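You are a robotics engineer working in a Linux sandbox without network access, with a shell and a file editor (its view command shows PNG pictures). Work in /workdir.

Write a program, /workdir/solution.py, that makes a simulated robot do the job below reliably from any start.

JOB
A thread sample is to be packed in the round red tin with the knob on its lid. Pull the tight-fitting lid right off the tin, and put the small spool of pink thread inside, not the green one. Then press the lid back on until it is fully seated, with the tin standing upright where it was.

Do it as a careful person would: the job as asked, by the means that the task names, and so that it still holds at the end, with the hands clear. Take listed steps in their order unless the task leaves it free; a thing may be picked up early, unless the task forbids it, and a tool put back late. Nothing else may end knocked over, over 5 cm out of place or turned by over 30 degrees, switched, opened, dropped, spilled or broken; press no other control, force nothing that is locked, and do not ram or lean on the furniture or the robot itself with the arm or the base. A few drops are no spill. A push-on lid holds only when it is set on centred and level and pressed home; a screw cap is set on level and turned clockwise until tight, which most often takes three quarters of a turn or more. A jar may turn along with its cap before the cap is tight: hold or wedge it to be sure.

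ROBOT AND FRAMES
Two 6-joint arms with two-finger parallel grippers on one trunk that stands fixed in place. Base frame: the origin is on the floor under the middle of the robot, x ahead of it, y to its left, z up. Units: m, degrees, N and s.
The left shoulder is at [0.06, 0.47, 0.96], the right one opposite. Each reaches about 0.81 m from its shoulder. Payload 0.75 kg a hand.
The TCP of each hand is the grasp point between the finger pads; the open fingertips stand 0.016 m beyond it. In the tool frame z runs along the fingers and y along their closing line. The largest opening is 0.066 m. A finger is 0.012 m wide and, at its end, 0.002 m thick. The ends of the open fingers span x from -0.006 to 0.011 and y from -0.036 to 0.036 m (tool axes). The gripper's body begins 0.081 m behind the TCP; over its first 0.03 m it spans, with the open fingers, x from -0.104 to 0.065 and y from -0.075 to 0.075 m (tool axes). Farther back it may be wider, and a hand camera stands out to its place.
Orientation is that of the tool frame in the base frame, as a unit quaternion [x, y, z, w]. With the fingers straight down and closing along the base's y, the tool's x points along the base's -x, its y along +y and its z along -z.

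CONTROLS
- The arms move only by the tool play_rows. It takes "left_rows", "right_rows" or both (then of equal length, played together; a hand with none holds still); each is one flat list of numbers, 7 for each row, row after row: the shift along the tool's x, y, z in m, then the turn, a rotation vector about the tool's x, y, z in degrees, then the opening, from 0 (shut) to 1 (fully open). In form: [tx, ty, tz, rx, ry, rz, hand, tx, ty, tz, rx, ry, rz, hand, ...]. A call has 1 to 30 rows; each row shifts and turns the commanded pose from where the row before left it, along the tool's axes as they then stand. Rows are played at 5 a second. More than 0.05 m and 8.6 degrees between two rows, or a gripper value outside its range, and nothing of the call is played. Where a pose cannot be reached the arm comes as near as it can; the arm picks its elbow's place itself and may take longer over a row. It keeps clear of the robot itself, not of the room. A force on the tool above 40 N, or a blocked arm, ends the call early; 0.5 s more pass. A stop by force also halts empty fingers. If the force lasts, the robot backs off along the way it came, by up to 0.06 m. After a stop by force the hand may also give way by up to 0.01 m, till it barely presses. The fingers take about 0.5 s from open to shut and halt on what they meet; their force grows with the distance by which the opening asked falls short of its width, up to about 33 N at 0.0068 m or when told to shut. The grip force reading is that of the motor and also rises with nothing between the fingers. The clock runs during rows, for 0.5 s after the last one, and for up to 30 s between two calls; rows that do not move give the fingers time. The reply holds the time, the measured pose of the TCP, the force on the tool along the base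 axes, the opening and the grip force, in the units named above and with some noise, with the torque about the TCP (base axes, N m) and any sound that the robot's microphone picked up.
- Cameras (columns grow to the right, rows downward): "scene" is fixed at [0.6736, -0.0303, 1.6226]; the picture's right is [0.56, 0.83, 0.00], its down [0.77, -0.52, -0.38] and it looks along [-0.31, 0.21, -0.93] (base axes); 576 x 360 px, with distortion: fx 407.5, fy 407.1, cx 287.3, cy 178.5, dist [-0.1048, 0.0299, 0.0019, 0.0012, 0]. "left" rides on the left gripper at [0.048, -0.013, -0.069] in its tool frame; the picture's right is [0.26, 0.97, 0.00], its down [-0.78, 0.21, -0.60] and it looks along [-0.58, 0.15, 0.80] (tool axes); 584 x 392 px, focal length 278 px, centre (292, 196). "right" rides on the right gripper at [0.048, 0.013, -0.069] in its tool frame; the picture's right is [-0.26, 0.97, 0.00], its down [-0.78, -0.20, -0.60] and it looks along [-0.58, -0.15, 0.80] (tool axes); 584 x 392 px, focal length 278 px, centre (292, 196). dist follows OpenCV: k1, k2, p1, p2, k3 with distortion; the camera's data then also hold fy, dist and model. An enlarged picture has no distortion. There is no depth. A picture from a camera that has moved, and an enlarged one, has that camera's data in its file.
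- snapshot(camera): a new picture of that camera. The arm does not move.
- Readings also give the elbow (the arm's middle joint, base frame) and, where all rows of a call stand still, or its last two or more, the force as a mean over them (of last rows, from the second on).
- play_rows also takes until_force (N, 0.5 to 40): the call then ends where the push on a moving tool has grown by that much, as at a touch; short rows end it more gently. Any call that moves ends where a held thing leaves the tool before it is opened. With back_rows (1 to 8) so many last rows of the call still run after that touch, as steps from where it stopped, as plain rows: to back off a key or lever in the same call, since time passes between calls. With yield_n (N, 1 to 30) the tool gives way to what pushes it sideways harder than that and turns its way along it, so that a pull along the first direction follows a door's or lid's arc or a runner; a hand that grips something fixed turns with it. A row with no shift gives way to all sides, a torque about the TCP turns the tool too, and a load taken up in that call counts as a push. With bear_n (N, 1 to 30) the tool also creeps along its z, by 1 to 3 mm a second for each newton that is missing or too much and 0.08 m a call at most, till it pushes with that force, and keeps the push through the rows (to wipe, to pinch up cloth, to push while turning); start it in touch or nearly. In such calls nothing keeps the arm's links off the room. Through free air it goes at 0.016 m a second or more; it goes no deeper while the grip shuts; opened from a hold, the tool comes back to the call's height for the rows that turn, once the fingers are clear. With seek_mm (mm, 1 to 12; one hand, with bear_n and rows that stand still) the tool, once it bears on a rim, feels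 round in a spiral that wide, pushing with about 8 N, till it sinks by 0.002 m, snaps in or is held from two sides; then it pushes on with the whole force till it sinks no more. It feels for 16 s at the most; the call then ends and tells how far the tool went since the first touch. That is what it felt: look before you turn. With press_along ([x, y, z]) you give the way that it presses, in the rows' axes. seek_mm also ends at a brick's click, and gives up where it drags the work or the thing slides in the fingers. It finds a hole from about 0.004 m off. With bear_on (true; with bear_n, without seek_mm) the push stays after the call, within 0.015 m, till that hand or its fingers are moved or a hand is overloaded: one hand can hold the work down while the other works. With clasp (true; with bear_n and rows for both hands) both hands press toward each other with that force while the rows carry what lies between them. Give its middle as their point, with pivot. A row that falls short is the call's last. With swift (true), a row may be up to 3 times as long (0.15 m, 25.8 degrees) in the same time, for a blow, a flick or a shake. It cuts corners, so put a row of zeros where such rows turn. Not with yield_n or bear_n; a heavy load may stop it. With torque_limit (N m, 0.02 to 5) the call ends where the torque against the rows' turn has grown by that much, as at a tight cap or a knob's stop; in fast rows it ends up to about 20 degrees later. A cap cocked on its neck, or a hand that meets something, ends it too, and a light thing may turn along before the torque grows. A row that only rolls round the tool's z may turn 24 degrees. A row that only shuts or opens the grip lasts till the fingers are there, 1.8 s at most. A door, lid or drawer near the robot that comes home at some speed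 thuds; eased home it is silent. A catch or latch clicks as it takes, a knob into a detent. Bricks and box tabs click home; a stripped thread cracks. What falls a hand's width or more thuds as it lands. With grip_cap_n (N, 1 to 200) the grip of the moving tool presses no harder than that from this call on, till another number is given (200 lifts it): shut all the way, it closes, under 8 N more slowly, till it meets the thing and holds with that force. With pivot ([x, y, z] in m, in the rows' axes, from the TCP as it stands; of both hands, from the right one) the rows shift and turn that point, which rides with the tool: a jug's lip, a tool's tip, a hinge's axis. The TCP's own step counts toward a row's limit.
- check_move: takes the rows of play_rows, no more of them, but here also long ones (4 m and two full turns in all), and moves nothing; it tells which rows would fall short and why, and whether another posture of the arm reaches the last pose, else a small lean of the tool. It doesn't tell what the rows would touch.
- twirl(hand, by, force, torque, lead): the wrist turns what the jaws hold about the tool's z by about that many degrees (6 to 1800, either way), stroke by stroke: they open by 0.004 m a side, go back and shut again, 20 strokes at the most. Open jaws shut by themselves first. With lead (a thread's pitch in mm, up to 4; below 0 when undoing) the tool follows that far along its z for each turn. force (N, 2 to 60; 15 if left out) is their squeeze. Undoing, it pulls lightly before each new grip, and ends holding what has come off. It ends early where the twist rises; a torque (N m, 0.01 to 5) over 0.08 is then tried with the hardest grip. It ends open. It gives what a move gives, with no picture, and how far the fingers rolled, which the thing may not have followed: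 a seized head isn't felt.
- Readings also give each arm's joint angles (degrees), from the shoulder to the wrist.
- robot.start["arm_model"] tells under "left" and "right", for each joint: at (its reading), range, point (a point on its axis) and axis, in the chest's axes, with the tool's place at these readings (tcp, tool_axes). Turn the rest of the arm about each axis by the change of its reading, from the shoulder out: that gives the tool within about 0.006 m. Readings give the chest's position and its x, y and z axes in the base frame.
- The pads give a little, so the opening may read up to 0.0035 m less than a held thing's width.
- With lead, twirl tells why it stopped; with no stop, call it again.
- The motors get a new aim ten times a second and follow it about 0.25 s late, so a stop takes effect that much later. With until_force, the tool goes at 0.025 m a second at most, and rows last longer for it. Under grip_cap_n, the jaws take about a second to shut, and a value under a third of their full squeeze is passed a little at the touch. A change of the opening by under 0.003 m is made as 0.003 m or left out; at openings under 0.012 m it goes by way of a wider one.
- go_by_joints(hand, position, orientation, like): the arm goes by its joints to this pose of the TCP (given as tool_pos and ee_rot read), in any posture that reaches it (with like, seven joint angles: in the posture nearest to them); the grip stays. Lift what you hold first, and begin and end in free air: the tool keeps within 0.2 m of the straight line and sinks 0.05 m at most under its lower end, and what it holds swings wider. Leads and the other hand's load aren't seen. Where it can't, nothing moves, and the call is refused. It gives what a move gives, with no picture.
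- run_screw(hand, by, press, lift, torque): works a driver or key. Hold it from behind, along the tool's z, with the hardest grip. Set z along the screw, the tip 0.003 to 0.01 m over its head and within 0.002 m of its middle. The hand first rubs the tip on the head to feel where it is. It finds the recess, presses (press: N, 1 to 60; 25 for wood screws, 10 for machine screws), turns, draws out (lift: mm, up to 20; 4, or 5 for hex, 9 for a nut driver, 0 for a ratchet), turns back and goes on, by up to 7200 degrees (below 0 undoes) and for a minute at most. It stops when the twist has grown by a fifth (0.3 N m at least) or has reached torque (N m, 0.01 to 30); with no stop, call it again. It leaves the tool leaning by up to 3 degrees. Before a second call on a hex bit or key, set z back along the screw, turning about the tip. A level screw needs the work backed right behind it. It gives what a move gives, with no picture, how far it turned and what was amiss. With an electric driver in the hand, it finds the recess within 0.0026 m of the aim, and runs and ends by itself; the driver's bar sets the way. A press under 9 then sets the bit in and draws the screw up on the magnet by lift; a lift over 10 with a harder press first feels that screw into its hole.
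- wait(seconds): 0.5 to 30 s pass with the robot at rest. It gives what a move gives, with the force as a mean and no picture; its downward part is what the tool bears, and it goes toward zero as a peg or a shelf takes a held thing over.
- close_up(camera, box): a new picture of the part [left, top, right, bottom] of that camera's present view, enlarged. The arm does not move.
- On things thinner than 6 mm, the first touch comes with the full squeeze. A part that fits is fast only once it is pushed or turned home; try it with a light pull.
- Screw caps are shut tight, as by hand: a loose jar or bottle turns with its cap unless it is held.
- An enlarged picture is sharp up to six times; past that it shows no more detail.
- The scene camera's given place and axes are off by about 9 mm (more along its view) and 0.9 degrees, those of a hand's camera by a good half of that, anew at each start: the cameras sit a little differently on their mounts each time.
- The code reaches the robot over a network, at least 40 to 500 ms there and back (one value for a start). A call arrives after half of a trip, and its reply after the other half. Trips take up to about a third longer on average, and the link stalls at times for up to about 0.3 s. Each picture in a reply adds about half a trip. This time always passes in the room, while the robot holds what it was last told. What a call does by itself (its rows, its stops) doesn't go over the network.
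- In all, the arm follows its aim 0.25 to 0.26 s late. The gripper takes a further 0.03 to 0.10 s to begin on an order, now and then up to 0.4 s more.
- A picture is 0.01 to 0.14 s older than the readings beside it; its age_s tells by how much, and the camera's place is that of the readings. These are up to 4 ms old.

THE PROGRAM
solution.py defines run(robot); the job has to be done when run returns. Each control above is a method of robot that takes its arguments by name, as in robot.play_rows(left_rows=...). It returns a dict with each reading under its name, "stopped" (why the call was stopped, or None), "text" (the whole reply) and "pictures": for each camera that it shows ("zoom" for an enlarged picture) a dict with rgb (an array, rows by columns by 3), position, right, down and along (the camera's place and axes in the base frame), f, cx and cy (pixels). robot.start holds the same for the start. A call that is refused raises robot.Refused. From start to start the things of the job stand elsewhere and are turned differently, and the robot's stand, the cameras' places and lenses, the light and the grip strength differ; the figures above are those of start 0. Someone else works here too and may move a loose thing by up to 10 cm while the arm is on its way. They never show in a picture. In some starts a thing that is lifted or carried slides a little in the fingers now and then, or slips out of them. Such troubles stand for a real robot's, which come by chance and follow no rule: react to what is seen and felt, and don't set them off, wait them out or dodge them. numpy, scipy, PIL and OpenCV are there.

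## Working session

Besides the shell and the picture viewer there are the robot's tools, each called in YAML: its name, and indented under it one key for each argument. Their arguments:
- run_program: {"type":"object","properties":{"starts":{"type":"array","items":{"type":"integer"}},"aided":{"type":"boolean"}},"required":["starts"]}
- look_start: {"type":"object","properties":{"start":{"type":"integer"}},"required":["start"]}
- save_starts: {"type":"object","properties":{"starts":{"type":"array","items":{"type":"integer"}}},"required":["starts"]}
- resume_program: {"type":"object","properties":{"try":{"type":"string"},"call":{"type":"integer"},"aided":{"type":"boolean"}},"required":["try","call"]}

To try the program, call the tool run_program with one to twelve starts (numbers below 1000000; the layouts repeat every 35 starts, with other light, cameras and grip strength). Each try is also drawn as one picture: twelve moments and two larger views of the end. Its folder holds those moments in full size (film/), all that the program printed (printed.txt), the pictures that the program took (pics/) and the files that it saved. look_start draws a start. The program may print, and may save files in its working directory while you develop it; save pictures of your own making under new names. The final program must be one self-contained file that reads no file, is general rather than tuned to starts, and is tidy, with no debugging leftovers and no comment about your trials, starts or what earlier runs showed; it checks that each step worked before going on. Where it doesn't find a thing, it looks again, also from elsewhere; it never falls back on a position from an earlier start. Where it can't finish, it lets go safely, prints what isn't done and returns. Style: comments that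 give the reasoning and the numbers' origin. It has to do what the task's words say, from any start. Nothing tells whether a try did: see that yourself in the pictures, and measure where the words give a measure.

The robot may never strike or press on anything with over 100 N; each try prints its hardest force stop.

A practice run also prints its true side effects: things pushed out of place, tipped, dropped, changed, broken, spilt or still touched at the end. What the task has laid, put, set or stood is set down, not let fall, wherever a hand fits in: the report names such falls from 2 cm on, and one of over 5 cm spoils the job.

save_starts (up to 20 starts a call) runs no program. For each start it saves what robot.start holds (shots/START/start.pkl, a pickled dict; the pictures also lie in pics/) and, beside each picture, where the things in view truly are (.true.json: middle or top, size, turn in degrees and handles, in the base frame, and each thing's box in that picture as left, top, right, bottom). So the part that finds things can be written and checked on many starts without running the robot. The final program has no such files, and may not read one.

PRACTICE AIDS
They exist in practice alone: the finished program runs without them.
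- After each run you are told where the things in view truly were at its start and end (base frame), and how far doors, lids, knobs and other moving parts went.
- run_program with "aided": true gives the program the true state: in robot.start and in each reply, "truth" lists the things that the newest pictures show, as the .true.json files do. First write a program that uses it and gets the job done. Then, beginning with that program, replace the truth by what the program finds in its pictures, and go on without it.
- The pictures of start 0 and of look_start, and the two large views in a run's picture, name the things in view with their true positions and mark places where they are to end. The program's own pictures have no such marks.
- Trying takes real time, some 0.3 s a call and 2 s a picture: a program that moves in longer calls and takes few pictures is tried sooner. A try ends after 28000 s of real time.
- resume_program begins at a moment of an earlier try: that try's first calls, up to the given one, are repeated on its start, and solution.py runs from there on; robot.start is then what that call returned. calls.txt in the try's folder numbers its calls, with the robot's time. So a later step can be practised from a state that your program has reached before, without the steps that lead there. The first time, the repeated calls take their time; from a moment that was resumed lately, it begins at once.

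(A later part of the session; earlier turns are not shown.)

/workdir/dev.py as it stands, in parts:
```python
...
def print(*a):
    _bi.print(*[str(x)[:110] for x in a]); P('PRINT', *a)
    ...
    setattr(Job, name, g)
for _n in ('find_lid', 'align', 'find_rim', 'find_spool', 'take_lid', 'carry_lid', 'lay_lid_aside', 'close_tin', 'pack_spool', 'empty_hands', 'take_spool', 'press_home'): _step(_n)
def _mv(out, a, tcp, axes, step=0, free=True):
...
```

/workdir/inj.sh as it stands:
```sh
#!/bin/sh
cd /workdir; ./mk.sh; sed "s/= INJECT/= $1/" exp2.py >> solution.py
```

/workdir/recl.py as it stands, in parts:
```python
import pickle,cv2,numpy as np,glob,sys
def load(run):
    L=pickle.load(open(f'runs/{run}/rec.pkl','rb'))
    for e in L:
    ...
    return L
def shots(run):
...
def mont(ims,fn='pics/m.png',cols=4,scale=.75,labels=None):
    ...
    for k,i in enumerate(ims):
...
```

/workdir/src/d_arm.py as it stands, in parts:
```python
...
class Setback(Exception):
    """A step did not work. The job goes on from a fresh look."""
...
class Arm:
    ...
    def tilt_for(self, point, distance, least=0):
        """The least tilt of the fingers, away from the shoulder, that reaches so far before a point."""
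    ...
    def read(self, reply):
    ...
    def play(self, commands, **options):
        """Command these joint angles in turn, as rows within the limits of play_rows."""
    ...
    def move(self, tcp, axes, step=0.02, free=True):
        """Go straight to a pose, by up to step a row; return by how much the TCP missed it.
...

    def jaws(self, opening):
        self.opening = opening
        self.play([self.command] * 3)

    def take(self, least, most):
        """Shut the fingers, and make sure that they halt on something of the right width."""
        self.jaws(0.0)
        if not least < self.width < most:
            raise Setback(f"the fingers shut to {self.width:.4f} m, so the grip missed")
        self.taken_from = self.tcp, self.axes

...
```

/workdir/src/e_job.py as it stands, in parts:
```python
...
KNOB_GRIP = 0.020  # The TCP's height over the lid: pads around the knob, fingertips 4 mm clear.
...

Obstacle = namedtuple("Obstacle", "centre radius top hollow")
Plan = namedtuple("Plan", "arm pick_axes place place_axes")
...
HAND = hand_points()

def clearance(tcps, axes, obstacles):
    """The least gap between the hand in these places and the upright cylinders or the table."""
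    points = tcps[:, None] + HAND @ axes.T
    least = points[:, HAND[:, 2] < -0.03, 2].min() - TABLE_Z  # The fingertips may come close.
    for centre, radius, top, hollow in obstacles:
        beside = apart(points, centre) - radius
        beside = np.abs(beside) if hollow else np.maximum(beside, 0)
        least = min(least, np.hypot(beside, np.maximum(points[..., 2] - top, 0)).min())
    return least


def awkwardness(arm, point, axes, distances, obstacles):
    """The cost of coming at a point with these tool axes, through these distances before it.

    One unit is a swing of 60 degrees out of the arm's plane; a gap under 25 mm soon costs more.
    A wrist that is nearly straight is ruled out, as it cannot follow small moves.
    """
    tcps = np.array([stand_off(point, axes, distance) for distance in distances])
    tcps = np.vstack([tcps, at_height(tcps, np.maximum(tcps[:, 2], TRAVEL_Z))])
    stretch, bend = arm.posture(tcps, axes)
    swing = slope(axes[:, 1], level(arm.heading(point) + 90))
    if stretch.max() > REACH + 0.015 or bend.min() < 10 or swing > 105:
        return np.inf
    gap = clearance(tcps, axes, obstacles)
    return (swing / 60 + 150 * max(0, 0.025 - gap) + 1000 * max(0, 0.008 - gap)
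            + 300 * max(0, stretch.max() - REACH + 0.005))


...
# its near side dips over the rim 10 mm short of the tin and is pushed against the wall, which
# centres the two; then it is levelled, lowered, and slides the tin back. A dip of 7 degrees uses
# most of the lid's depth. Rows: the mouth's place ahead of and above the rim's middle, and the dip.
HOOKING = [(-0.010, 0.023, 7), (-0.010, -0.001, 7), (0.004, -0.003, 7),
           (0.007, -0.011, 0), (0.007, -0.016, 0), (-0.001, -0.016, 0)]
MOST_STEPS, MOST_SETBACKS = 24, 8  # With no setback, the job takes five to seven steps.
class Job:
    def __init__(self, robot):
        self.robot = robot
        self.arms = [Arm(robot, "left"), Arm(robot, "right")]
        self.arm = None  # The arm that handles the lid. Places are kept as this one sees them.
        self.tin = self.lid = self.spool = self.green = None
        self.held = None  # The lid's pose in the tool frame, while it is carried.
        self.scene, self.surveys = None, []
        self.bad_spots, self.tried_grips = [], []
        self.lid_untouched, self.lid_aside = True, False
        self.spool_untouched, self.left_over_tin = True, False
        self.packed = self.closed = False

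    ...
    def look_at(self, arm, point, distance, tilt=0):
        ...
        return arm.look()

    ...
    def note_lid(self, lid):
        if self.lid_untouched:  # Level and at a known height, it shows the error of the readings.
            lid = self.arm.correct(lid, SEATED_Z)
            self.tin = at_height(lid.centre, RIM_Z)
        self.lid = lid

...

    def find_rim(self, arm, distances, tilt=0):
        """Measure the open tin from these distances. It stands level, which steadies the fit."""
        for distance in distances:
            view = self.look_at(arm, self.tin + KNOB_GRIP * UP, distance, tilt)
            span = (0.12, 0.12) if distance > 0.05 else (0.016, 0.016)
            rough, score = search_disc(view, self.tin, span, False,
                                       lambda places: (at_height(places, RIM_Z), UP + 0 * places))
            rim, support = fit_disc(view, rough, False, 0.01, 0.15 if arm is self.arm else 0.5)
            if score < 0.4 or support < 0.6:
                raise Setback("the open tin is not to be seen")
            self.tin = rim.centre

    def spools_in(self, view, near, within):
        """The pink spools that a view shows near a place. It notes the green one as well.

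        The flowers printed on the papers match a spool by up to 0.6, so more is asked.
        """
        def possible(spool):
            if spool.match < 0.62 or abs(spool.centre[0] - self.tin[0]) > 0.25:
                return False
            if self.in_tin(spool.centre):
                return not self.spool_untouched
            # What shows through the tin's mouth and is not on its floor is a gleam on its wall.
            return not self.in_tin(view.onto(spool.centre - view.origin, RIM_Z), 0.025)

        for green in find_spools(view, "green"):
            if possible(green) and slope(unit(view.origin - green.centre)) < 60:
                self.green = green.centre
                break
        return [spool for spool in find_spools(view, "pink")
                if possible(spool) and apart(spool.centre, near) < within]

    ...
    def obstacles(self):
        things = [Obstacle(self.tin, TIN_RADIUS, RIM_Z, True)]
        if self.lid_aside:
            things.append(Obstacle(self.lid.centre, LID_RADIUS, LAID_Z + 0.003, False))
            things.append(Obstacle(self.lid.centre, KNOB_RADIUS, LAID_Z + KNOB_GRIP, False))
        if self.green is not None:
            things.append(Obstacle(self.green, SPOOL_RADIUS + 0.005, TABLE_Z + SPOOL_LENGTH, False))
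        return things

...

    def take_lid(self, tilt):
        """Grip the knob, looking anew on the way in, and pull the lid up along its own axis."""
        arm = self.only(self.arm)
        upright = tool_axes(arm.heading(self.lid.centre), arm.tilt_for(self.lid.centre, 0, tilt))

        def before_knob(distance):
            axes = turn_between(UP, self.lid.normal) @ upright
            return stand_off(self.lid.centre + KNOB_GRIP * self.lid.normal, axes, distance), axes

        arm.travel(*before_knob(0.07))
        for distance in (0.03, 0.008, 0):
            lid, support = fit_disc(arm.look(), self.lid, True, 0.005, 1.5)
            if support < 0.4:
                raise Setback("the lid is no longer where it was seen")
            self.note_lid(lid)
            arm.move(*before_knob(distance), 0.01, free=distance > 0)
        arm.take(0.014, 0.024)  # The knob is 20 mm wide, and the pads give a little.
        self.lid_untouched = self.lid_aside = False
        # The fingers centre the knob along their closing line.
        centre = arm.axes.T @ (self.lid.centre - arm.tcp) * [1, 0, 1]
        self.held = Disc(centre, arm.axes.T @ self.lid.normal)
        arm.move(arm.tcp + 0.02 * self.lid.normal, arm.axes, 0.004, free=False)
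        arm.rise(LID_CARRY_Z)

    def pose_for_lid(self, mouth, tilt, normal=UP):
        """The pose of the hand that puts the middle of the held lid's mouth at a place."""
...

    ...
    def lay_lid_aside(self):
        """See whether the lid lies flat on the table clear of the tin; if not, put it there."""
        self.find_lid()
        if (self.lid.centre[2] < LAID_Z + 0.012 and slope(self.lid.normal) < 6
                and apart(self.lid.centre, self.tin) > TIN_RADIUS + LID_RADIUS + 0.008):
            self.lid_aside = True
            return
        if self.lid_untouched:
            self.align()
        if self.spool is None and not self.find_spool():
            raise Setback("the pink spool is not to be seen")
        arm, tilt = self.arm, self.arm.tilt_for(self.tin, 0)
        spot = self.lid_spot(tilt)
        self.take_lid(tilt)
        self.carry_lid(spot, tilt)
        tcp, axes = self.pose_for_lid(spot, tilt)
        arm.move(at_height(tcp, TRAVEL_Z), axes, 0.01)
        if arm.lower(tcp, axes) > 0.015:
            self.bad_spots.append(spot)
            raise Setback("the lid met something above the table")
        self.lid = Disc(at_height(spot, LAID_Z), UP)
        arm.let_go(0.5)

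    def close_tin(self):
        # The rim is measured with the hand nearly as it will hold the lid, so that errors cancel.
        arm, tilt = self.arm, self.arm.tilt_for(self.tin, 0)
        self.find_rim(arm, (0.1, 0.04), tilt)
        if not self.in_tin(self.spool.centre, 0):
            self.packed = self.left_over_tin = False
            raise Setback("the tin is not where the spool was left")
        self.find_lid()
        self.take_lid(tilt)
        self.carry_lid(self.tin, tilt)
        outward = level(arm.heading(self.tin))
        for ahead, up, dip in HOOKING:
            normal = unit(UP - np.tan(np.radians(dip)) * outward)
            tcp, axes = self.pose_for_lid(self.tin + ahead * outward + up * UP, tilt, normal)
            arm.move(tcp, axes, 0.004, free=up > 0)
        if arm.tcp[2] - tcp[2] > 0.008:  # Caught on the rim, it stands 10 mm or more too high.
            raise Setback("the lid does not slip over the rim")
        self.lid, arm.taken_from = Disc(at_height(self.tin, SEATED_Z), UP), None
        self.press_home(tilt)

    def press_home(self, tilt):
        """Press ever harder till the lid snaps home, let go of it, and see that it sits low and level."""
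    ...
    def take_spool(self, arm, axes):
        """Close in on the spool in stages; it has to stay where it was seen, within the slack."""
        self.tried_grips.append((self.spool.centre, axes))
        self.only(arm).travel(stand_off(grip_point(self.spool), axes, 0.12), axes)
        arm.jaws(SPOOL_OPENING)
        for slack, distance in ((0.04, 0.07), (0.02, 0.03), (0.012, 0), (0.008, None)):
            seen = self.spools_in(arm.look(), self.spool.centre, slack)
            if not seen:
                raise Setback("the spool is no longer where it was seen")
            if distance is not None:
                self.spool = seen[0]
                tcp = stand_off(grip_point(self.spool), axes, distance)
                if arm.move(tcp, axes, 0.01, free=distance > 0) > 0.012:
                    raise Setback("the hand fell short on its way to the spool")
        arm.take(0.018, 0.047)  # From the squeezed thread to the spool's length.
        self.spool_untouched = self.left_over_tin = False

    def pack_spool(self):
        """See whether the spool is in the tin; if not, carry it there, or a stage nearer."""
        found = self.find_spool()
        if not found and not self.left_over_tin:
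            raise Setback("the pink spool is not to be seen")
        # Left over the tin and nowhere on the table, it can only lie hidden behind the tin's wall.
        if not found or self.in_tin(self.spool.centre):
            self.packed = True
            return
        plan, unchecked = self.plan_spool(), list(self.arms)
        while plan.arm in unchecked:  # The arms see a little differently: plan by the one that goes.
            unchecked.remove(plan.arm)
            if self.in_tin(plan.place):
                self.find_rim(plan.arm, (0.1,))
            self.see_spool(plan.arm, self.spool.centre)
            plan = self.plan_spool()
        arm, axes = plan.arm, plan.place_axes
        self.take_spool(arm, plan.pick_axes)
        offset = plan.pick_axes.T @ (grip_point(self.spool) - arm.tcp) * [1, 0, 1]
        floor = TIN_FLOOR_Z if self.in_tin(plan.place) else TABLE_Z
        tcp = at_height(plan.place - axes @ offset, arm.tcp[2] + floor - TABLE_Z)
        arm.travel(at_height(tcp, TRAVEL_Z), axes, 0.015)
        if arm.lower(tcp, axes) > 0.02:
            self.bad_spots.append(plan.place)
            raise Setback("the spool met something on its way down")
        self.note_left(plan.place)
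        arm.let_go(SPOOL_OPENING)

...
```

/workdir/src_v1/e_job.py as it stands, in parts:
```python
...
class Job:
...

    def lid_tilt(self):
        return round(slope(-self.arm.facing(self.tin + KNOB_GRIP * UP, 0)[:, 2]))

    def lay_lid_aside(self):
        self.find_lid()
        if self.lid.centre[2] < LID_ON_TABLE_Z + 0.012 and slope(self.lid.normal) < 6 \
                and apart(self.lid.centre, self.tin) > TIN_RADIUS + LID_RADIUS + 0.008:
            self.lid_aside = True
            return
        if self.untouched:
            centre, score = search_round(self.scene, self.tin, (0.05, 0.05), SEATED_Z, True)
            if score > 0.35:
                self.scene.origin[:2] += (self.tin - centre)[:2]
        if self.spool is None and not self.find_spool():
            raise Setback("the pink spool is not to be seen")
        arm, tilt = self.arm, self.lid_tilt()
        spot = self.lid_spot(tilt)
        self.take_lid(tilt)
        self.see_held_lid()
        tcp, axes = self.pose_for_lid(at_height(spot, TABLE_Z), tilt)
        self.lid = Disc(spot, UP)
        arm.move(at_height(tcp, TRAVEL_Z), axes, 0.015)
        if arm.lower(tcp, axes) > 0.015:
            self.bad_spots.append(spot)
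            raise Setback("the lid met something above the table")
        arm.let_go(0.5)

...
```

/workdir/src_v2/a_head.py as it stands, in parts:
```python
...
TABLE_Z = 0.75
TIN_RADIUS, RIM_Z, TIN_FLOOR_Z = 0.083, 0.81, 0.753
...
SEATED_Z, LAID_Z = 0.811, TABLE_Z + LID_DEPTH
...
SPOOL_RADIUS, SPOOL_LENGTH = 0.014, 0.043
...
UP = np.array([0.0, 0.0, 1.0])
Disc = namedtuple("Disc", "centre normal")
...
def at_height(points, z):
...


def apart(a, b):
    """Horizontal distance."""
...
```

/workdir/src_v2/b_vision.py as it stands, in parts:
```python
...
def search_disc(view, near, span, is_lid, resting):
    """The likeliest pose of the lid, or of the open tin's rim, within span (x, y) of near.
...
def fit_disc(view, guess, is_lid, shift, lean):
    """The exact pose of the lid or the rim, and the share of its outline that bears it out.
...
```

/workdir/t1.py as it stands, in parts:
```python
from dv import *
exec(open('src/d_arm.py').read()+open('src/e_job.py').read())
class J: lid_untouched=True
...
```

View /workdir/runs/020_start26/film.png

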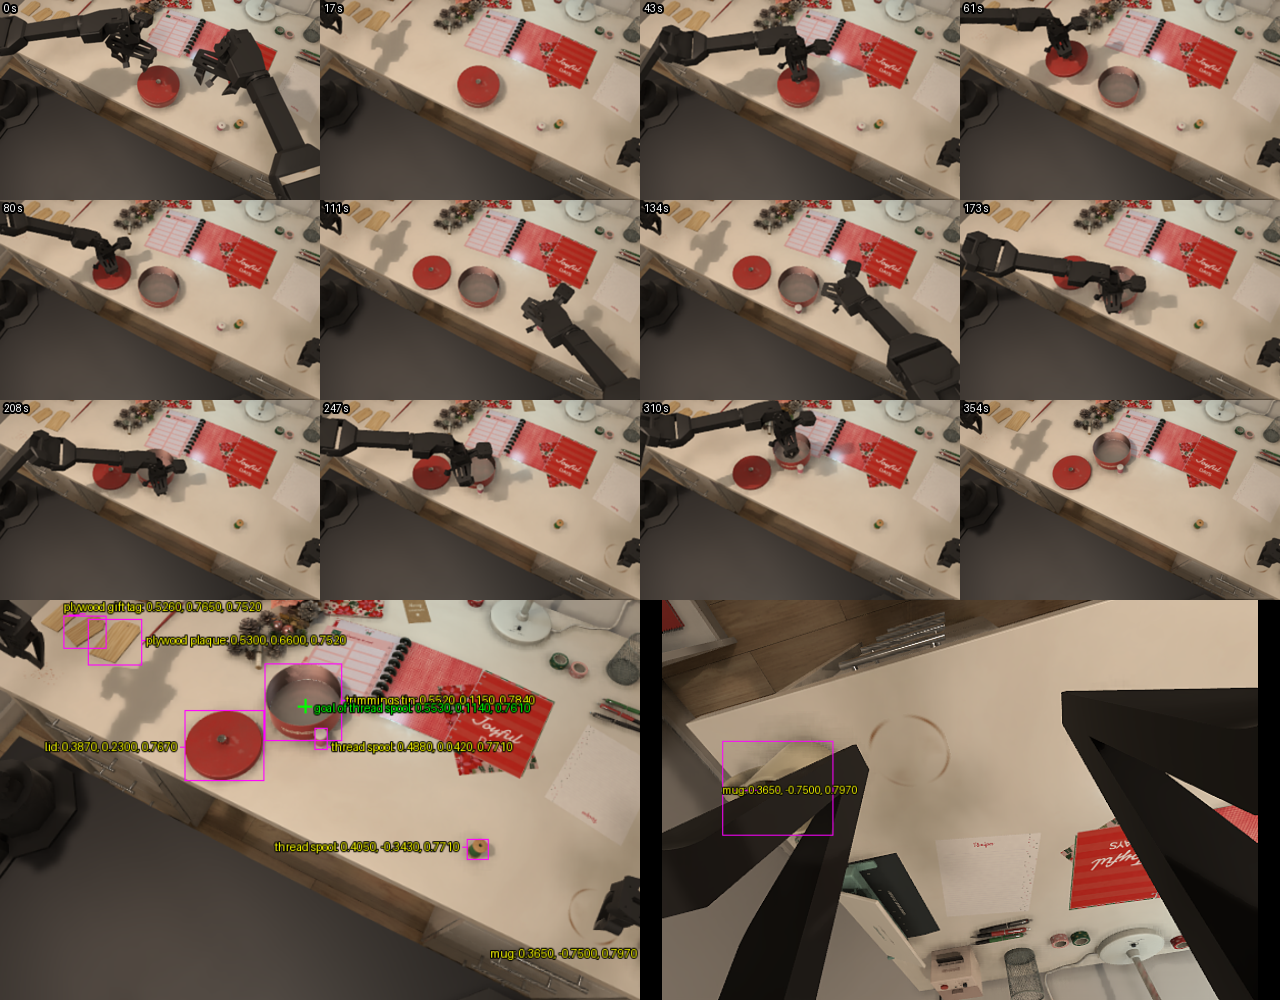

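```bash
cd /workdir && for s in 24 32 27; do echo "##### $s"; cut -c1-150 runs/020_start$s/out.txt | awk '/INJECT/{f=1} /close_tin/{f=0} f' | grep -E 'INJ|pink|plan|took|PRINT|let go|lowered' | head -42; done; grep -B8 -A6 'force on the tool' runs/020_start27/out.txt | cut -c1-260
```

```text
##### 24
INJECT sp 2 0.35 tin [454. 260. 780.] lid-tin [ 36. 203. -46.] tilt 0 {'name': 'thread spool', 'centre': [0.439, 0.146, 0.764], 'size': [0.028, 0.028,
PRINT Setback: injected slip
  let go False tin [454. 260. 780.] lid-tin [ 36. 203. -46.] tilt 0 90
  [65] pink [439.5 150.6 765. ] L 0.97 vs [0.5 4.6 1. ];
  plan left tilt 15 swing 17 place [477.8 250.8 772. ] rel [ 21.3 -11.2 -37. ]
  [69] pink [439.  146.6 764.4] L 0.95 vs [-0.   0.6  0.4];
  plan left tilt 5 swing 17 place [456.9 262.  772. ] rel [  0.    0.  -36.9]
  [72] pink [439.4 147.6 765.7] L 0.94 vs [0.4 1.6 1.7];
  [74] pink [438.3 148.3 765.6] L 0.96 vs [-0.7  2.3  1.6]; [965.  196.6 763.9] L 0.60 vs [526.   50.6  -0.1];
  [76] pink [437.7 148.3 765.8] L 0.96 vs [-1.3  2.3  1.8];
  [78] pink [436.4 148.2 765.7] L 0.96 vs [-2.6  2.2  1.7];
PRINT Setback: the fingers shut to 0.0139 m, so the grip missed
  let go False tin [458. 281. 780.] lid-tin [ 32. 182. -46.] tilt 0 90
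  [87] pink [437.5 144.6 765.5] L 0.93 vs [-0.5  0.6  1.5];
  plan left tilt 5 swing -73 place [456.9 262.  772. ] rel [  0.    0.  -36.9]
  [91] pink [437.8 144.4 765.1] L 0.93 vs [-0.2  0.4  1.1];
  plan left tilt 5 swing -74 place [462.4 282.6 772. ] rel [  0.    0.  -36.3]
  [94] pink [438.1 146.8 763.5] L 0.94 vs [ 0.1  2.8 -0.5];
  [96] pink [437.7 146.  763.9] L 0.94 vs [-0.3  2.  -0.1];
  [98] pink [437.4 144.3 762.2] L 0.92 vs [-0.6  0.3 -1.8];
  [100] pink [437.4 144.5 763.4] L 0.93 vs [-0.6  0.5 -0.6];
  took w 0.042 [437.  140.6 767.9]
  lowered -0.6
  let go False tin [458. 282. 780.] lid-tin [ 32. 181. -46.] tilt 0 90
  [117] pink [467.7 278.1 765.3] L 0.92 vs [ 2.7 -1.9 -2.7];
##### 32
INJECT sp 1 0.9 tin [454. 207. 780.] lid-tin [-15. 208. -46.] tilt 0 {'name': 'thread spool', 'centre': [0.364, 0.038, 0.764], 'size': [0.028, 0.028, 
PRINT Setback: injected slip
  let go False tin [454. 207. 780.] lid-tin [-15. 208. -46.] tilt 0 90
  [71] pink [360.3  28.  763.7] L 0.93 vs [ -3.7 -10.   -0.3];
  plan left tilt 10 swing -21 place [464.4 195.3 772. ] rel [  9.9  -6.7 -37. ]
  [77] pink [364.1  33.5 766.4] L 0.93 vs [ 0.1 -4.5  2.4];
  plan left tilt 10 swing -19 place [464.5 195.3 772. ] rel [  9.9  -6.7 -36.9]
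  [80] pink [362.6  33.1 767.2] L 0.93 vs [-1.4 -4.9  3.2];
  [82] pink [360.6  34.4 768.4] L 0.96 vs [-3.4 -3.6  4.4];
  [84] pink [359.9  35.1 768.2] L 0.97 vs [-4.1 -2.9  4.2];
  [86] pink [359.1  36.2 768.4] L 0.95 vs [-4.9 -1.8  4.4];
PRINT Setback: the fingers shut to 0.0153 m, so the grip missed
  let go False tin [454. 207. 780.] lid-tin [-15. 208. -46.] tilt 0 90
  [95] pink [371.   34.1 766.3] L 0.93 vs [ 1.  -4.9  2.3];
  plan left tilt 10 swing -19 place [464.5 195.3 772. ] rel [  9.9  -6.7 -36.9]
  [99] pink [370.8  33.7 766.2] L 0.93 vs [ 0.8 -5.3  2.2];
  plan left tilt 10 swing -20 place [464.7 195.5 772. ] rel [  9.9  -6.7 -37.1]
  [102] pink [368.9  34.  767.5] L 0.93 vs [-1.1 -5.   3.5];
  [104] pink [367.   35.1 768.3] L 0.95 vs [-3.  -3.9  4.3];
  [106] pink [366.6  35.4 767.9] L 0.97 vs [-3.4 -3.6  3.9];
  [108] pink [365.7  36.3 767.9] L 0.95 vs [-4.3 -2.7  3.9];
PRINT Setback: the fingers shut to 0.0150 m, so the grip missed
  let go False tin [454. 207. 780.] lid-tin [-15. 208. -46.] tilt 0 90
  [117] pink [369.9  30.8 766.3] L 0.92 vs [ 0.9 -5.2  2.3];
  plan left tilt 15 swing 70 place [474.6 188.8 772. ] rel [ 19.9 -13.5 -37.1]
  [121] pink [369.5  30.6 766.5] L 0.92 vs [ 0.5 -5.4  2.5];
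  plan left tilt 15 swing 70 place [474.2 188.5 772. ] rel [ 19.9 -13.5 -37. ]
  [124] pink [363.5  32.6 762.9] L 0.94 vs [-5.5 -3.4 -1.1];
  [126] pink [364.7  32.2 761.4] L 0.94 vs [-4.3 -3.8 -2.6];
  [128] pink [365.2  32.2 761.8] L 0.94 vs [-3.8 -3.8 -2.2];
  [130] pink [364.1  32.2 763.5] L 0.94 vs [-4.9 -3.8 -0.5];
  took w 0.042 [370.3  30.6 769.5]
  lowered 2.9
  let go False tin [454. 207. 780.] lid-tin [-15. 208. -46.] tilt 0 90
  [146] pink [480.9 185.5 766.7] L 0.87 vs [ 4.9 -3.5 -1.3]; [892.7 235.  763.9] L 0.56 vs [416.7  46.   -4.1];
##### 27
INJECT sp 1 0.6 tin [504. 198. 780.] lid-tin [-16. 216. -46.] tilt 0 {'name': 'thread spool', 'centre': [0.445, 0.121, 0.772], 'size': [0.028, 0.028, 
PRINT Setback: injected slip
  let go False tin [504. 198. 780.] lid-tin [-16. 216. -46.] tilt 0 180
  [81] pink [451.4 122.2 770. ] U 0.87 vs [ 6.4  1.2 -2. ];
  plan left tilt 15 swing 0 place [516.1 192.8 786.5] rel [ 10.3  -6.2 -22.6]
  [85] pink [448.1 122.1 770.3] U 0.83 vs [ 3.1  1.1 -1.7];
  plan left tilt 15 swing -0 place [516.7 192.7 786.5] rel [ 10.3  -6.2 -22.5]
  [88] pink [448.2 122.4 769.7] U 0.86 vs [ 3.2  1.4 -2.3];
  [90] pink [447.8 123.8 770. ] U 0.89 vs [ 2.8  2.8 -2. ];
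  [92] pink [448.2 123.  768.1] U 0.91 vs [ 3.2  2.  -3.9]; [561.  230.8 771. ] U 0.69 vs [116.  109.8  -1. ];
  [94] pink [447.  123.3 770.2] U 0.93 vs [ 2.   2.3 -1.8];
  took w 0.0277 [453.2 120.3 781.8]
  lowered 8.2
  let go False tin [559. 265. 780.] lid-tin [-72. 152. -46.] tilt 0 180
  [109] pink [514.  182.1 769.7] U 0.86 vs [ 3.   2.1 -1.3];
== take_lid t=29.0 call=13
  mv l [511.3 195.8 900.4] e [ 1.1 -0.6 -0.6] r 0.3 F [-20.1, 11.9, -2.4] w 0.066 
  [14] fit lid [507.9 198.6 811. ] n [-0.4  0.3] sup 0.96 vs true [2.9 1.6 0. ]
  mv l [511.5 196.7 859.7] e [ 0.8 -0.4 -1.3] r 0.3 F [3.2, -1.3, 5.7] w 0.066 
  [16] fit lid [506.9 199.  811.5] n [-0.2 -0.1] sup 0.95 vs true [1.9 2.  0.5]
  mv l [510.1 196.7 837.6] e [-0.  -0.2 -1.4] r 0.2 F [2.7, -1.3, 4.6] w 0.066 
  [18] fit lid [506.3 198.6 811.4] n [-0.2 -0.1] sup 0.91 vs true [1.3 1.6 0.4]
  mv l [509.5 197.3 831.6] e [-0.2  0.8  0.6] r 0.2 F [-1.6, 0.1, 4.2] w 0.066 
PRINT Setback: stopped in row 1 (left hand): the force on the tool passed its limit at 40 N (the readings are from after the stop); the commanded pose is now the measured one
== empty_hands t=41.0 call=21
  mv l [511.8 196.3 876.1] e [ 3.2 -1.5 11.1] r 1.1 F [-0.9, -0.2, -8.9] w 0.0529 
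  anchor l [512.1 196.  876.4]
  let go True tin [505. 197. 780.] lid-tin [ 0.  1. -0.] tilt 0 0
== lay_lid_aside t=50.8 call=27
== find_lid t=50.8 call=27
```

```bash
cd /workdir && cat > t5.py <<'E'
from recl import *
L=load('020_start27')
for i in (19,20,21): 
    e=L[i]; print(i,e['call'],{k:(np.round(v,4).tolist() if 'rows' in k else v) for k,v in e['kw'].items()} if i==20 else ''); print(e['rep']['text'][:900]); print(e['tru']['lid']['centre'],e['tru']['lid']['tilt'],e['tru']['tri']['centre'])
L=load('020_start32')
for i in range(85,90):
    e=L[i]; s=e['state']; print(i,e['call'],s['left_tool_pos'],s['left_gripper_width'],s['left_finger_force'],s['left_wrist_force'],{k:v for k,v in e['tru']['sp'].items() if k in('centre','yaw','tilt')})
mont([L[i]['rep']['pictures']['left']['rgb'] for i in (84,86,130)],cols=3,scale=.8)
E
python t5.py
```

```text
19 play_rows 
t: 39.9
left_tool_pos: [0.5095, 0.1973, 0.8325]
left_ee_rot: [0.271, 0.962, -0.015, -0.02]
left_wrist_force: [-1.6, 0.1, 4.2]
left_ft_torque: [0.04, 0.29, -0.03]
left_gripper_width: 0.066
left_finger_force: 0.1
left_joint angles: [30.4, 43.7, 0.0, 66.5, 2.3, 71.6, -1.9]
left_elbow: [0.2759, 0.3431, 1.136]
right_tool_pos: [0.2701, -0.5167, 1.0257]
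right_ee_rot: [0.0, 1.0, 0.002, -0.009]
right_wrist_force: [4.8, -1.7, 0.6]
right_ft_torque: [0.02, -0.1, 0.03]
right_gripper_width: 0.066
right_finger_force: 0.1
right_joint angles: [-12.6, -26.3, 0.0, 122.1, 0.0, 85.3, -12.7]
right_elbow: [-0.0179, -0.4531, 1.2548]
left joints allow a turn about the tool's z of: [170.0, -170.0]
chest position: [-0.0001, -0.0001, 0.96]
chest axes: [[1.0, 0.0, 0.0], [0.0, 1.0, 0.0], [0.0, 0.0, 1.0]]
[0.505, 0.197, 0.813] 0 [0.505, 0.197, 0.78]
20 play_rows {'left_rows': [0.0, 0.0, 0.0, 0.0, 0.0, 0.0, 0.0, 0.0, 0.0, 0.0, 0.0, 0.0, 0.0, 0.0, 0.0, 0.0, 0.0, 0.0, 0.0, 0.0, 0.0]}
t: 41.0
left_tool_pos: [0.5096, 0.1971, 0.8316]
left_ee_rot: [0.271, 0.962, -0.015, -0.019]
left_wrist_force: [9.2, -4.5, 2.6]
left_mean force: [1.82, 0.11, 5.56]
left_ft_torque: [-0.17, 0.46, -0.03]
left_gripper_width: 0.0188
left_finger_force: 29.1
left_joint angles: [30.4, 43.7, 0.0, 66.7, 2.3, 71.3, -1.9]
left_elbow: [0.2759, 0.3431, 1.136]
right_tool_pos: [0.27, -0.5167, 1.0257]
right_ee_rot: [-0.001, 1.0, 0.002, -0.009]
right_wrist_force: [-1.0, -0.6, -0.8]
right_mean force: [5.43, -1.94, -0.16]
right_ft_torque: [0.1, 0.02, 0.01]
right_gripper_width: 0.066
right_finger_force: 0.1
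right_joint angles: [-12.6, -26.3, 0.0, 122.1, 0.0, 85.3, -12.7]
right_elbow: [-0.0179, -0.4531, 1.2548]
left joints allow a turn about the tool's z of: [170.0, -170.0]
chest position: [-0.0001, -0.0001, 0.96]
chest axes: [[1.0, 0.0, 0.0001], [0.0, 1.0, 0.0], [-0.0001, 0.0, 1.0]]
stops so far: 1, the harde
[0.505, 0.197, 0.813] 0 [0.505, 0.197, 0.78]
21 wait 
t: 43.2
left_tool_pos: [0.5096, 0.197, 0.8315]
left_ee_rot: [0.271, 0.962, -0.015, -0.018]
left_wrist_force: [11.9, -7.1, 3.5]
left_mean force: [12.07, -6.72, 3.23]
left_ft_torque: [0.18, 0.32, -0.05]
left_gripper_width: 0.0192
left_finger_force: 0.8
left_joint angles: [30.4, 43.7, 0.0, 66.8, 2.3, 71.1, -1.8]
left_elbow: [0.2759, 0.3431, 1.136]
right_tool_pos: [0.2701, -0.5167, 1.0257]
right_ee_rot: [-0.001, 1.0, 0.002, -0.009]
right_wrist_force: [-0.8, -0.3, -0.3]
right_mean force: [-0.44, -0.69, -0.31]
right_ft_torque: [0.09, 0.04, 0.02]
right_gripper_width: 0.066
right_finger_force: 0.1
right_joint angles: [-12.6, -26.3, 0.0, 122.1, 0.0, 85.3, -12.7]
right_elbow: [-0.0179, -0.4531, 1.2548]
chest position: [-0.0002, -0.0001, 0.96]
chest axes: [[1.0, 0.0, 0.0001], [0.0, 1.0, 0.0], [-0.0001, 0.0, 1.0]]
stops so far: 1, the hardest at 40 N
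[0.505, 0.197, 0.813] 0 [0.505, 0.197, 0.78]
85 play_rows [0.3602, 0.0304, 0.7743] 0.0531 0.2 [-9.5, 13.4, 5.2] {'centre': [0.364, 0.038, 0.764], 'yaw': -166.0, 'tilt': 90}
86 snapshot [0.3602, 0.0304, 0.7743] 0.0531 0.2 [-9.5, 13.4, 5.2] {'centre': [0.364, 0.038, 0.764], 'yaw': -166.0, 'tilt': 90}
87 play_rows [0.3601, 0.0293, 0.7742] 0.0153 32.9 [-11.2, 13.8, 2.6] {'centre': [0.362, 0.037, 0.764], 'yaw': -166.0, 'tilt': 90}
88 wait [0.3604, 0.029, 0.7743] 0.0153 32.8 [-9.8, 11.0, 3.1] {'centre': [0.362, 0.037, 0.764], 'yaw': -166.0, 'tilt': 90}
89 play_rows [0.3605, 0.0289, 0.7743] 0.0153 33.3 [-9.1, 11.0, 2.9] {'centre': [0.362, 0.037, 0.764], 'yaw': -166.0, 'tilt': 90}
```

View /workdir/pics/m.png

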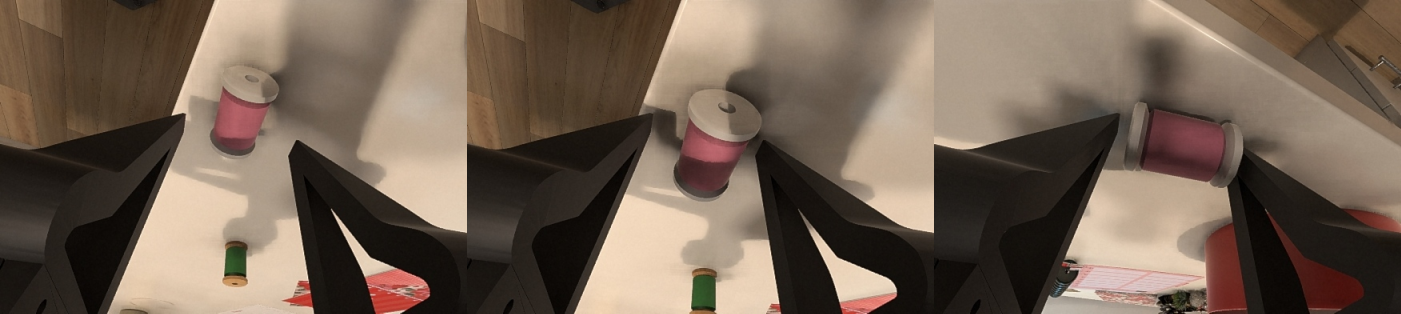

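```bash
cd /workdir && cat > t5.py <<'E'
from recl import *
L=load('020_start27')
for i,e in enumerate(L[:45]):
    if e['rep'].get('heard') or e['rep'].get('stopped'): print(i,e['tag'],e['rep'].get('heard'),e['rep'].get('stopped'))
print(L[20]['rep']['text'][850:])
import pickle
for d in sorted(glob.glob('runs/01[789]_*')):
    L=pickle.load(open(d+'/rec.pkl','rb'))
    print(d,[(i,e['tag'][:8],e['kw'].get('bear_n'),e['rep']['heard'][:40]) for i,e in enumerate(L) if e['rep'].get('heard')])
E
python t5.py
```

```text
20 take_lid None stopped in row 1 (left hand): the force on the tool passed its limit at 40 N (the readings are from after the stop); the commanded pose is now the measured one
22 empty_hands pop None
23 empty_hands snap None
37 take_lid pop None
], [-0.0001, 0.0, 1.0]]
stops so far: 1, the hardest at 40 N
stopped in row 1 (left hand): the force on the tool passed its limit at 40 N (the readings are from after the stop); the commanded pose is now the measured one
runs/017_start15 [(22, 'take_lid', None, 'pop'), (140, 'close_ti', None, 'snap')]
runs/017_start24 [(20, 'take_lid', None, 'pop'), (93, 'press_ho', 14, 'snap')]
runs/017_start25 [(24, 'take_lid', None, 'pop'), (100, 'close_ti', None, 'snap'), (101, 'close_ti', None, 'pop'), (102, 'press_ho', 14, 'snap')]
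runs/017_start8 [(20, 'take_lid', None, 'pop'), (94, 'close_ti', None, 'snap')]
runs/018_start15 [(25, 'take_lid', None, 'pop'), (107, 'press_ho', 14, 'snap')]
runs/018_start26 [(24, 'take_lid', None, 'pop'), (101, 'close_ti', None, 'snap')]
runs/018_start27 [(21, 'take_lid', None, 'pop'), (96, 'press_ho', 14, 'snap')]
runs/018_start29 [(21, 'take_lid', None, 'pop'), (98, 'press_ho', 14, 'snap')]
runs/018_start30 [(18, 'take_lid', None, 'pop'), (92, 'close_ti', None, 'snap')]
runs/018_start31 [(18, 'take_lid', None, 'pop'), (90, 'close_ti', None, 'snap')]
runs/019_start32 [(21, 'take_lid', None, 'pop'), (98, 'close_ti', None, 'snap')]
runs/019_start33 [(24, 'take_lid', None, 'pop'), (131, 'press_ho', 14, 'snap')]
runs/019_start34 [(22, 'take_lid', None, 'pop'), (94, 'close_ti', None, 'snap')]
runs/019_start35 [(21, 'take_lid', None, 'pop'), (126, 'close_ti', None, 'snap')]
runs/019_start44 [(27, 'take_lid', None, 'pop'), (103, 'close_ti', None, 'snap')]
runs/019_start52 [(22, 'take_lid', None, 'pop'), (126, 'close_ti', None, 'snap'), (127, 'close_ti', None, 'pop'), (128, 'press_ho', 14, 'snap')]
runs/019_start53 [(18, 'take_lid', None, 'pop'), (94, 'press_ho', 14, 'snap')]
runs/019_start56 [(27, 'take_lid', None, 'pop'), (103, 'close_ti', None, 'snap')]
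```

```bash
cd /workdir && python - <<'E'
p='src/d_arm.py'; s=open(p).read()
s=s.replace('''    def jaws(self, opening):
        self.opening = opening
        self.play([self.command] * 3)
''','''    def jaws(self, opening, **options):
        self.opening = opening
        self.play([self.command] * 3, **options)
''')
s=s.replace('''        self.jaws(0.0)
        if not least''','''        self.jaws(0.0, grip_cap_n=12)  # They meet the thing gently,
        self.jaws(0.0, grip_cap_n=200)  # and then hold it with all their force.
        if not least''')
open(p,'w').write(s)

p='src/e_job.py'; s=open(p).read()
s=s.replace('''namedtuple("Obstacle", "centre radius top hollow")''','''namedtuple("Obstacle", "centre radius top")''')
a=s.index("def clearance("); b=s.index("def awkwardness(")
s=s[:a]+'''def clearance(tcps, axes, obstacles):
    """The least gap between the hand in these places and the table or the upright cylinders.

    It is negative where they overlap. The whole hand has to stay on the same side of a wall as
    its goal, tcps[0]: with one finger in the tin, it would grip the tin too.
    """
    points = tcps[:, None] + HAND @ axes.T
    least = points[:, HAND[:, 2] < -0.03, 2].min() - TABLE_Z  # The fingertips may come close.
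    for centre, radius, top in obstacles:
        side = np.sign(apart(tcps[0], centre) - radius)
        gaps = np.array([side * (apart(points, centre) - radius), points[..., 2] - top])
        least = min(least, (np.hypot(*np.maximum(gaps, 0)) + np.minimum(gaps.max(0), 0)).min())
    return least


'''+s[b:]
s=s.replace("RIM_Z, True)]","RIM_Z)]").replace("LAID_Z + 0.003, False))","LAID_Z + 0.003))").replace("LAID_Z + KNOB_GRIP, False))","LAID_Z + KNOB_GRIP))").replace("TABLE_Z + SPOOL_LENGTH, False))","TABLE_Z + SPOOL_LENGTH))")
s=s.replace("arm.take(0.018, 0.047)  # From the squeezed thread to the spool's length.","arm.take(0.011, 0.047)  # From the thread, which squeezes to 14 mm, to the spool's length.")
a=s.index("    def find_rim(self"); b=s.index("    def spools_in(self")
s=s[:a]+'''    def see_rim(self, arm, distance, tilt, span):
        """Measure the open tin, if it shows within span of its place. Being level steadies the fit."""
        view = self.look_at(arm, self.tin + KNOB_GRIP * UP, distance, tilt)
        rough, score = search_disc(view, self.tin, (span, span), False,
                                   lambda places: (at_height(places, RIM_Z), UP + 0 * places))
        rim, support = fit_disc(view, rough, False, 0.01, 0.15 if arm is self.arm else 0.5)
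        if score < 0.4 or support < 0.6:
            return False
        self.tin = rim.centre
        return True

    def find_rim(self, arm, tilt=0):
        views = (0.1, tilt, 0.12), (0.16, 15, 0.16), (0.24, 30, 0.2)
        if not any(self.see_rim(arm, *view) for view in views):
            raise Setback("the open tin is not to be seen")

'''+s[b:]
s=s.replace("self.find_rim(plan.arm, (0.1,))","self.find_rim(plan.arm)")
s=s.replace('''        # The rim is measured with the hand nearly as it will hold the lid, so that errors cancel.
        arm, tilt = self.arm, self.arm.tilt_for(self.tin, 0)
        self.find_rim(arm, (0.1, 0.04), tilt)
''','''        arm, tilt = self.arm, self.lid_tilt()
        self.find_rim(arm, tilt)
        self.see_rim(arm, 0.04, tilt, 0.016)  # The hand is nearly as with the lid, so errors cancel.
''')
s=s.replace('''            raise Setback("the lid does not slip over the rim")
        self.lid, arm.taken_from = Disc(at_height(self.tin, SEATED_Z), UP), None
''','''            raise Setback("the lid does not slip over the rim")
        # By its lid, the tin is slid back to where it stood at first.
        self.tin, self.lid, arm.taken_from = self.home, Disc(at_height(self.home, SEATED_Z), UP), None
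        arm.move(*self.pose_for_lid(self.home + up * UP, tilt), 0.004, free=False)
''')
s=s.replace('''# centres the two; then it is levelled, lowered, and slides the tin back. A dip of 7 degrees uses
# most of the lid's depth. Rows: the mouth's place ahead of and above the rim's middle, and the dip.
HOOKING = [(-0.010, 0.023, 7), (-0.010, -0.001, 7), (0.004, -0.003, 7),
           (0.007, -0.011, 0), (0.007, -0.016, 0), (-0.001, -0.016, 0)]''','''# centres the two; then it is levelled and lowered. A dip of 7 degrees uses most of the lid's depth.
# Rows: the place of the lid's mouth ahead of and above the rim's middle, and the dip.
HOOKING = [(-0.010, 0.023, 7), (-0.010, -0.001, 7), (0.004, -0.003, 7),
           (0.007, -0.011, 0), (0.007, -0.016, 0)]''')
s=s.replace("            self.tin = at_height(lid.centre, RIM_Z)\n","            self.tin = self.home = at_height(lid.centre, RIM_Z)\n")
s=s.replace("        self.tin = self.lid = self.spool = self.green = None\n","        self.tin = self.lid = self.spool = self.green = None\n        self.home = None  # Where the tin stood at first.\n")
s=s.replace("        arm, tilt = self.arm, self.arm.tilt_for(self.tin, 0)\n        spot","        arm, tilt = self.arm, self.lid_tilt()\n        spot")
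s=s.replace('''    def take_lid(self, tilt):''','''    def lid_tilt(self):
        """The lid is held level, so the fingers keep one tilt wherever it goes."""
        return max(self.arm.tilt_for(place, 0) for place in (self.tin, self.home))

    def take_lid(self, tilt):''')
open(p,'w').write(s)
E
sed -i "s/'align', 'find_rim'/'align', 'see_rim'/" dev.py; ./inj.sh "[('sp',1,.9),('sp',2,.35),('sp',1,.6)]"
```

```text
(no output)
```

run_program:
  starts: [24,27,26,59,62,66]
  aided: true

```text
start 24: the program ran to its end; ended at 268 s after 136 calls; force stops 0; side effects: none; picture: runs/021_start24/film.png
truly, at the start (base frame, m): trimmings tin middle [0.455, 0.259, 0.78], turned -90.0 degrees; thread spool middle [0.491, 0.057, 0.771], turned -60.0 degrees; thread spool middle [0.455, -0.091, 0.771], turned -90.0 degrees; lid middle [0.455, 0.259, 0.813], turned -90.0 degrees
truly, at the end (base frame, m): trimmings tin middle [0.457, 0.256, 0.78], turned -90.0 degrees; mug middle [0.415, -0.7, 0.797], turned -110.0 degrees; lid middle [0.457, 0.256, 0.813], turned -90.0 degrees
truly, parts that move: planner front cover turns from -2 (shut) to 190 (open) degrees: 184.8 at the start, 184.8 to 184.8 on the way, 184.8 at the end; planner back cover turns from 0 (shut) to 190 (open) degrees: 184.8 at the start, 184.8 to 184.8 on the way, 184.8 at the end
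INJECT sp 2 0.35
Setback: injected slip
Done: the pink spool is in the closed tin.

start 27: the program ran to its end; ended at 262 s after 136 calls; force stops 0; side effects: none; picture: runs/021_start27/film.png
truly, at the start (base frame, m): trimmings tin middle [0.505, 0.197, 0.78], turned -90.0 degrees; thread spool middle [0.442, 0.047, 0.771], turned -168.0 degrees; lid middle [0.505, 0.197, 0.813], turned -90.0 degrees; thread spool middle [0.505, -0.153, 0.771], turned -90.0 degrees
truly, at the end (base frame, m): trimmings tin middle [0.508, 0.195, 0.78], turned -91.0 degrees; mug middle [0.465, -0.7, 0.797], turned -110.0 degrees
truly, parts that move: planner front cover turns from -2 (shut) to 190 (open) degrees: 184.8 at the start, 184.8 to 184.8 on the way, 184.8 at the end; planner back cover turns from 0 (shut) to 190 (open) degrees: 184.8 at the start, 184.8 to 184.8 on the way, 184.8 at the end
INJECT sp 1 0.6
Setback: injected slip
Done: the pink spool is in the closed tin.

start 26: the program ran to its end; ended at 504 s after 254 calls; force stops 0; side effects: thread was dropped, not set down; thread spool was let fall 72 cm into its place; picture: runs/021_start26/film.png
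truly, at the start (base frame, m): trimmings tin middle [0.405, 0.007, 0.78], turned -90.0 degrees; thread spool middle [0.365, -0.284, 0.771], turned -15.0 degrees; lid middle [0.405, 0.007, 0.813], turned -90.0 degrees; thread spool middle [0.405, -0.343, 0.771], turned -90.0 degrees; card list page middle [0.698, 0.086, 0.758], its own corners [[0.576, 0.176, 0.754], [0.584, -0.004, 0.762], [0.819, 0.007, 0.763], [0.811, 0.187, 0.754]], 100% lying open; cards divider middle [0.699, 0.087, 0.757], its own corners [[0.577, 0.174, 0.753], [0.587, -0.006, 0.762], [0.821, 0.007, 0.762], [0.811, 0.187, 0.753]], 100% lying open; card list page middle [0.7, 0.085, 0.758], its own corners [[0.577, 0.173, 0.753], [0.588, -0.006, 0.762], [0.823, 0.009, 0.762], [0.811, 0.188, 0.753]], 100% lying open; birch stick middle [0.626, 0.282, 0.757], turned -152.0 degrees; floral sheet middle [0.698, -0.266, 0.751], its own corners [[0.554, -0.258, 0.75], [0.651, -0.41, 0.75], [0.849, -0.283, 0.75], [0.752, -0.131, 0.755]], 100% lying open
truly, at the end (base frame, m): trimmings tin middle [0.403, 0.009, 0.78], turned -90.0 degrees; thread spool middle [0.405, -0.343, 0.771], turned -90.0 degrees; mug middle [0.365, -0.75, 0.797], turned -110.0 degrees; plywood plaque middle [0.53, 0.66, 0.752], turned -87.0 degrees; lid middle [0.389, 0.228, 0.767], turned -73.0 degrees; plywood gift tag middle [0.526, 0.765, 0.752], turned -109.0 degrees
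truly, parts that move: planner front cover turns from -2 (shut) to 190 (open) degrees: 184.8 at the start, 184.8 to 184.8 on the way, 184.8 at the end; planner back cover turns from 0 (shut) to 190 (open) degrees: 184.8 at the start, 184.8 to 184.8 on the way, 184.8 at the end; top right pedestal drawer slides from 0 (shut) to 393 (open) mm: 0 at the start, 0 to 0 on the way, 0 at the end
INJECT sp 2 0.35
Setback: injected slip
Setback: the pink spool is not to be seen
Setback: the pink spool is not to be seen
Setback: the pink spool is not to be seen
Setback: the pink spool is not to be seen
Setback: the pink spool is not to be seen
Setback: the pink spool is not to be seen
Setback: the pink spool is not to be seen
Not done: the pink spool is not in the tin; the lid is not pressed back on.

start 59: the program ran to its end; ended at 254 s after 137 calls; force stops 0; side effects: none; picture: runs/021_start59/film.png
truly, at the start (base frame, m): trimmings tin middle [0.455, 0.259, 0.78], turned -90.0 degrees; thread spool middle [0.491, 0.057, 0.771], turned -60.0 degrees; thread spool middle [0.455, -0.091, 0.771], turned -90.0 degrees; lid middle [0.455, 0.259, 0.813], turned -90.0 degrees
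truly, at the end (base frame, m): mug middle [0.415, -0.7, 0.797], turned -110.0 degrees; lid middle [0.458, 0.254, 0.813], turned -88.0 degrees; teaspoon middle [0.5, -0.765, 0.757], turned -2.0 degrees
truly, parts that move: planner front cover turns from -2 (shut) to 190 (open) degrees: 184.8 at the start, 184.8 to 184.8 on the way, 184.8 at the end; planner back cover turns from 0 (shut) to 190 (open) degrees: 184.8 at the start, 184.8 to 184.8 on the way, 184.8 at the end
INJECT sp 2 0.35
Setback: injected slip
Done: the pink spool is in the closed tin.

start 62: the program ran to its end; ended at 265 s after 143 calls; force stops 0; side effects: none; picture: runs/021_start62/film.png
truly, at the start (base frame, m): trimmings tin middle [0.505, 0.197, 0.78], turned -90.0 degrees; thread spool middle [0.442, 0.047, 0.771], turned -168.0 degrees; lid middle [0.505, 0.197, 0.813], turned -90.0 degrees; thread spool middle [0.505, -0.153, 0.771], turned -90.0 degrees
truly, at the end (base frame, m): mug middle [0.465, -0.7, 0.797], turned -110.0 degrees
truly, parts that move: planner front cover turns from -2 (shut) to 190 (open) degrees: 184.8 at the start, 184.8 to 184.8 on the way, 184.8 at the end; planner back cover turns from 0 (shut) to 190 (open) degrees: 184.8 at the start, 184.8 to 184.8 on the way, 184.8 at the end
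INJECT sp 2 0.35
Setback: injected slip
Done: the pink spool is in the closed tin.

start 66: the program ran to its end; ended at 523 s after 253 calls; force stops 0; side effects: thread was dropped, not set down; thread spool was let fall 6 cm into its place; picture: runs/021_start66/film.png
truly, at the start (base frame, m): trimmings tin middle [0.455, 0.238, 0.78], turned -90.0 degrees; thread spool middle [0.523, 0.114, 0.771], turned -6.0 degrees; thread spool middle [0.455, -0.112, 0.771], turned -90.0 degrees; lid middle [0.455, 0.238, 0.813], turned -90.0 degrees; frosted pine cone middle [0.687, 0.357, 0.765], turned -90.0 degrees; frosted cone pick middle [0.695, 0.312, 0.773], turned -90.0 degrees; birch stick middle [0.676, 0.282, 0.757], turned -152.0 degrees; plywood plaque middle [0.58, 0.66, 0.752], turned -87.0 degrees; birch stick middle [0.713, 0.302, 0.756], turned -152.0 degrees; frosted pine cone middle [0.747, 0.353, 0.774], turned -90.0 degrees; frosted pine cone middle [0.723, 0.266, 0.77], turned -90.0 degrees
truly, at the end (base frame, m): 
truly, parts that move: planner front cover turns from -2 (shut) to 190 (open) degrees: 184.8 at the start, 184.8 to 184.8 on the way, 184.8 at the end
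INJECT sp 2 0.35
Setback: injected slip
Setback: the pink spool is not to be seen
Setback: the pink spool is not to be seen
Setback: the pink spool is not to be seen
Setback: the pink spool is not to be seen
Setback: the pink spool is not to be seen
Setback: the pink spool is not to be seen
Setback: the pink spool is not to be seen
Not done: the pink spool is not in the tin; the lid is not pressed back on.
```

```bash
cd /workdir && cut -c1-200 runs/021_start66/out.txt | awk '/INJECT/{f=1} f' | grep -E 'INJ|pink|plan|took|PRINT|let go|lowered' | head -14; cat > t5.py <<'E'
from recl import *
L=load('021_start66')
k=[i for i,e in enumerate(L) if e['tag']=='empty_hands'][0]
I=[i for i in range(k,len(L)) if L[i]['rep']['pictures']][:9]
for i in I: print(i,{k:v for k,v in L[i]['tru']['sp'].items() if k in('centre','yaw','tilt')})
mont([list(L[i]['rep']['pictures'].values())[0]['rgb'] for i in I],cols=3,scale=.8,labels=I)
E
python t5.py
```

```text
INJECT sp 2 0.35 tin [455. 238. 780.] lid-tin [ 60. 202. -46.] tilt 0 {'name': 'thread spool', 'centre': [0.521, 0.118, 0.849], 'size': [0.028, 0.028, 0.043], 'yaw': -6.0, 'tilt': 1, 'foot_top_z': [0.
PRINT Setback: injected slip
  let go False tin [455. 238. 780.] lid-tin [ 60. 202. -46.] tilt 0 1
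  [64] pink
  [66] pink [460.1 131.4 768.7] U 0.55 vs [-60.9  13.4 -80.3];
  [69] pink
  [72] pink
  [75] pink
  [78] pink
  [81] pink
  [84] pink
PRINT Setback: the pink spool is not to be seen
  let go False tin [455. 238. 780.] lid-tin [ 60. 202. -46.] tilt 0 1
  [91] pink
64 {'centre': [0.521, 0.118, 0.849], 'yaw': -6.0, 'tilt': 1}
66 {'centre': [0.521, 0.118, 0.849], 'yaw': -6.0, 'tilt': 1}
69 {'centre': [0.521, 0.118, 0.849], 'yaw': -6.0, 'tilt': 1}
72 {'centre': [0.521, 0.118, 0.849], 'yaw': -6.0, 'tilt': 1}
75 {'centre': [0.521, 0.118, 0.849], 'yaw': -6.0, 'tilt': 1}
78 {'centre': [0.521, 0.118, 0.849], 'yaw': -6.0, 'tilt': 1}
81 {'centre': [0.521, 0.118, 0.849], 'yaw': -6.0, 'tilt': 1}
84 {'centre': [0.521, 0.118, 0.849], 'yaw': -6.0, 'tilt': 1}
91 {'centre': [0.521, 0.118, 0.849], 'yaw': -6.0, 'tilt': 1}
```

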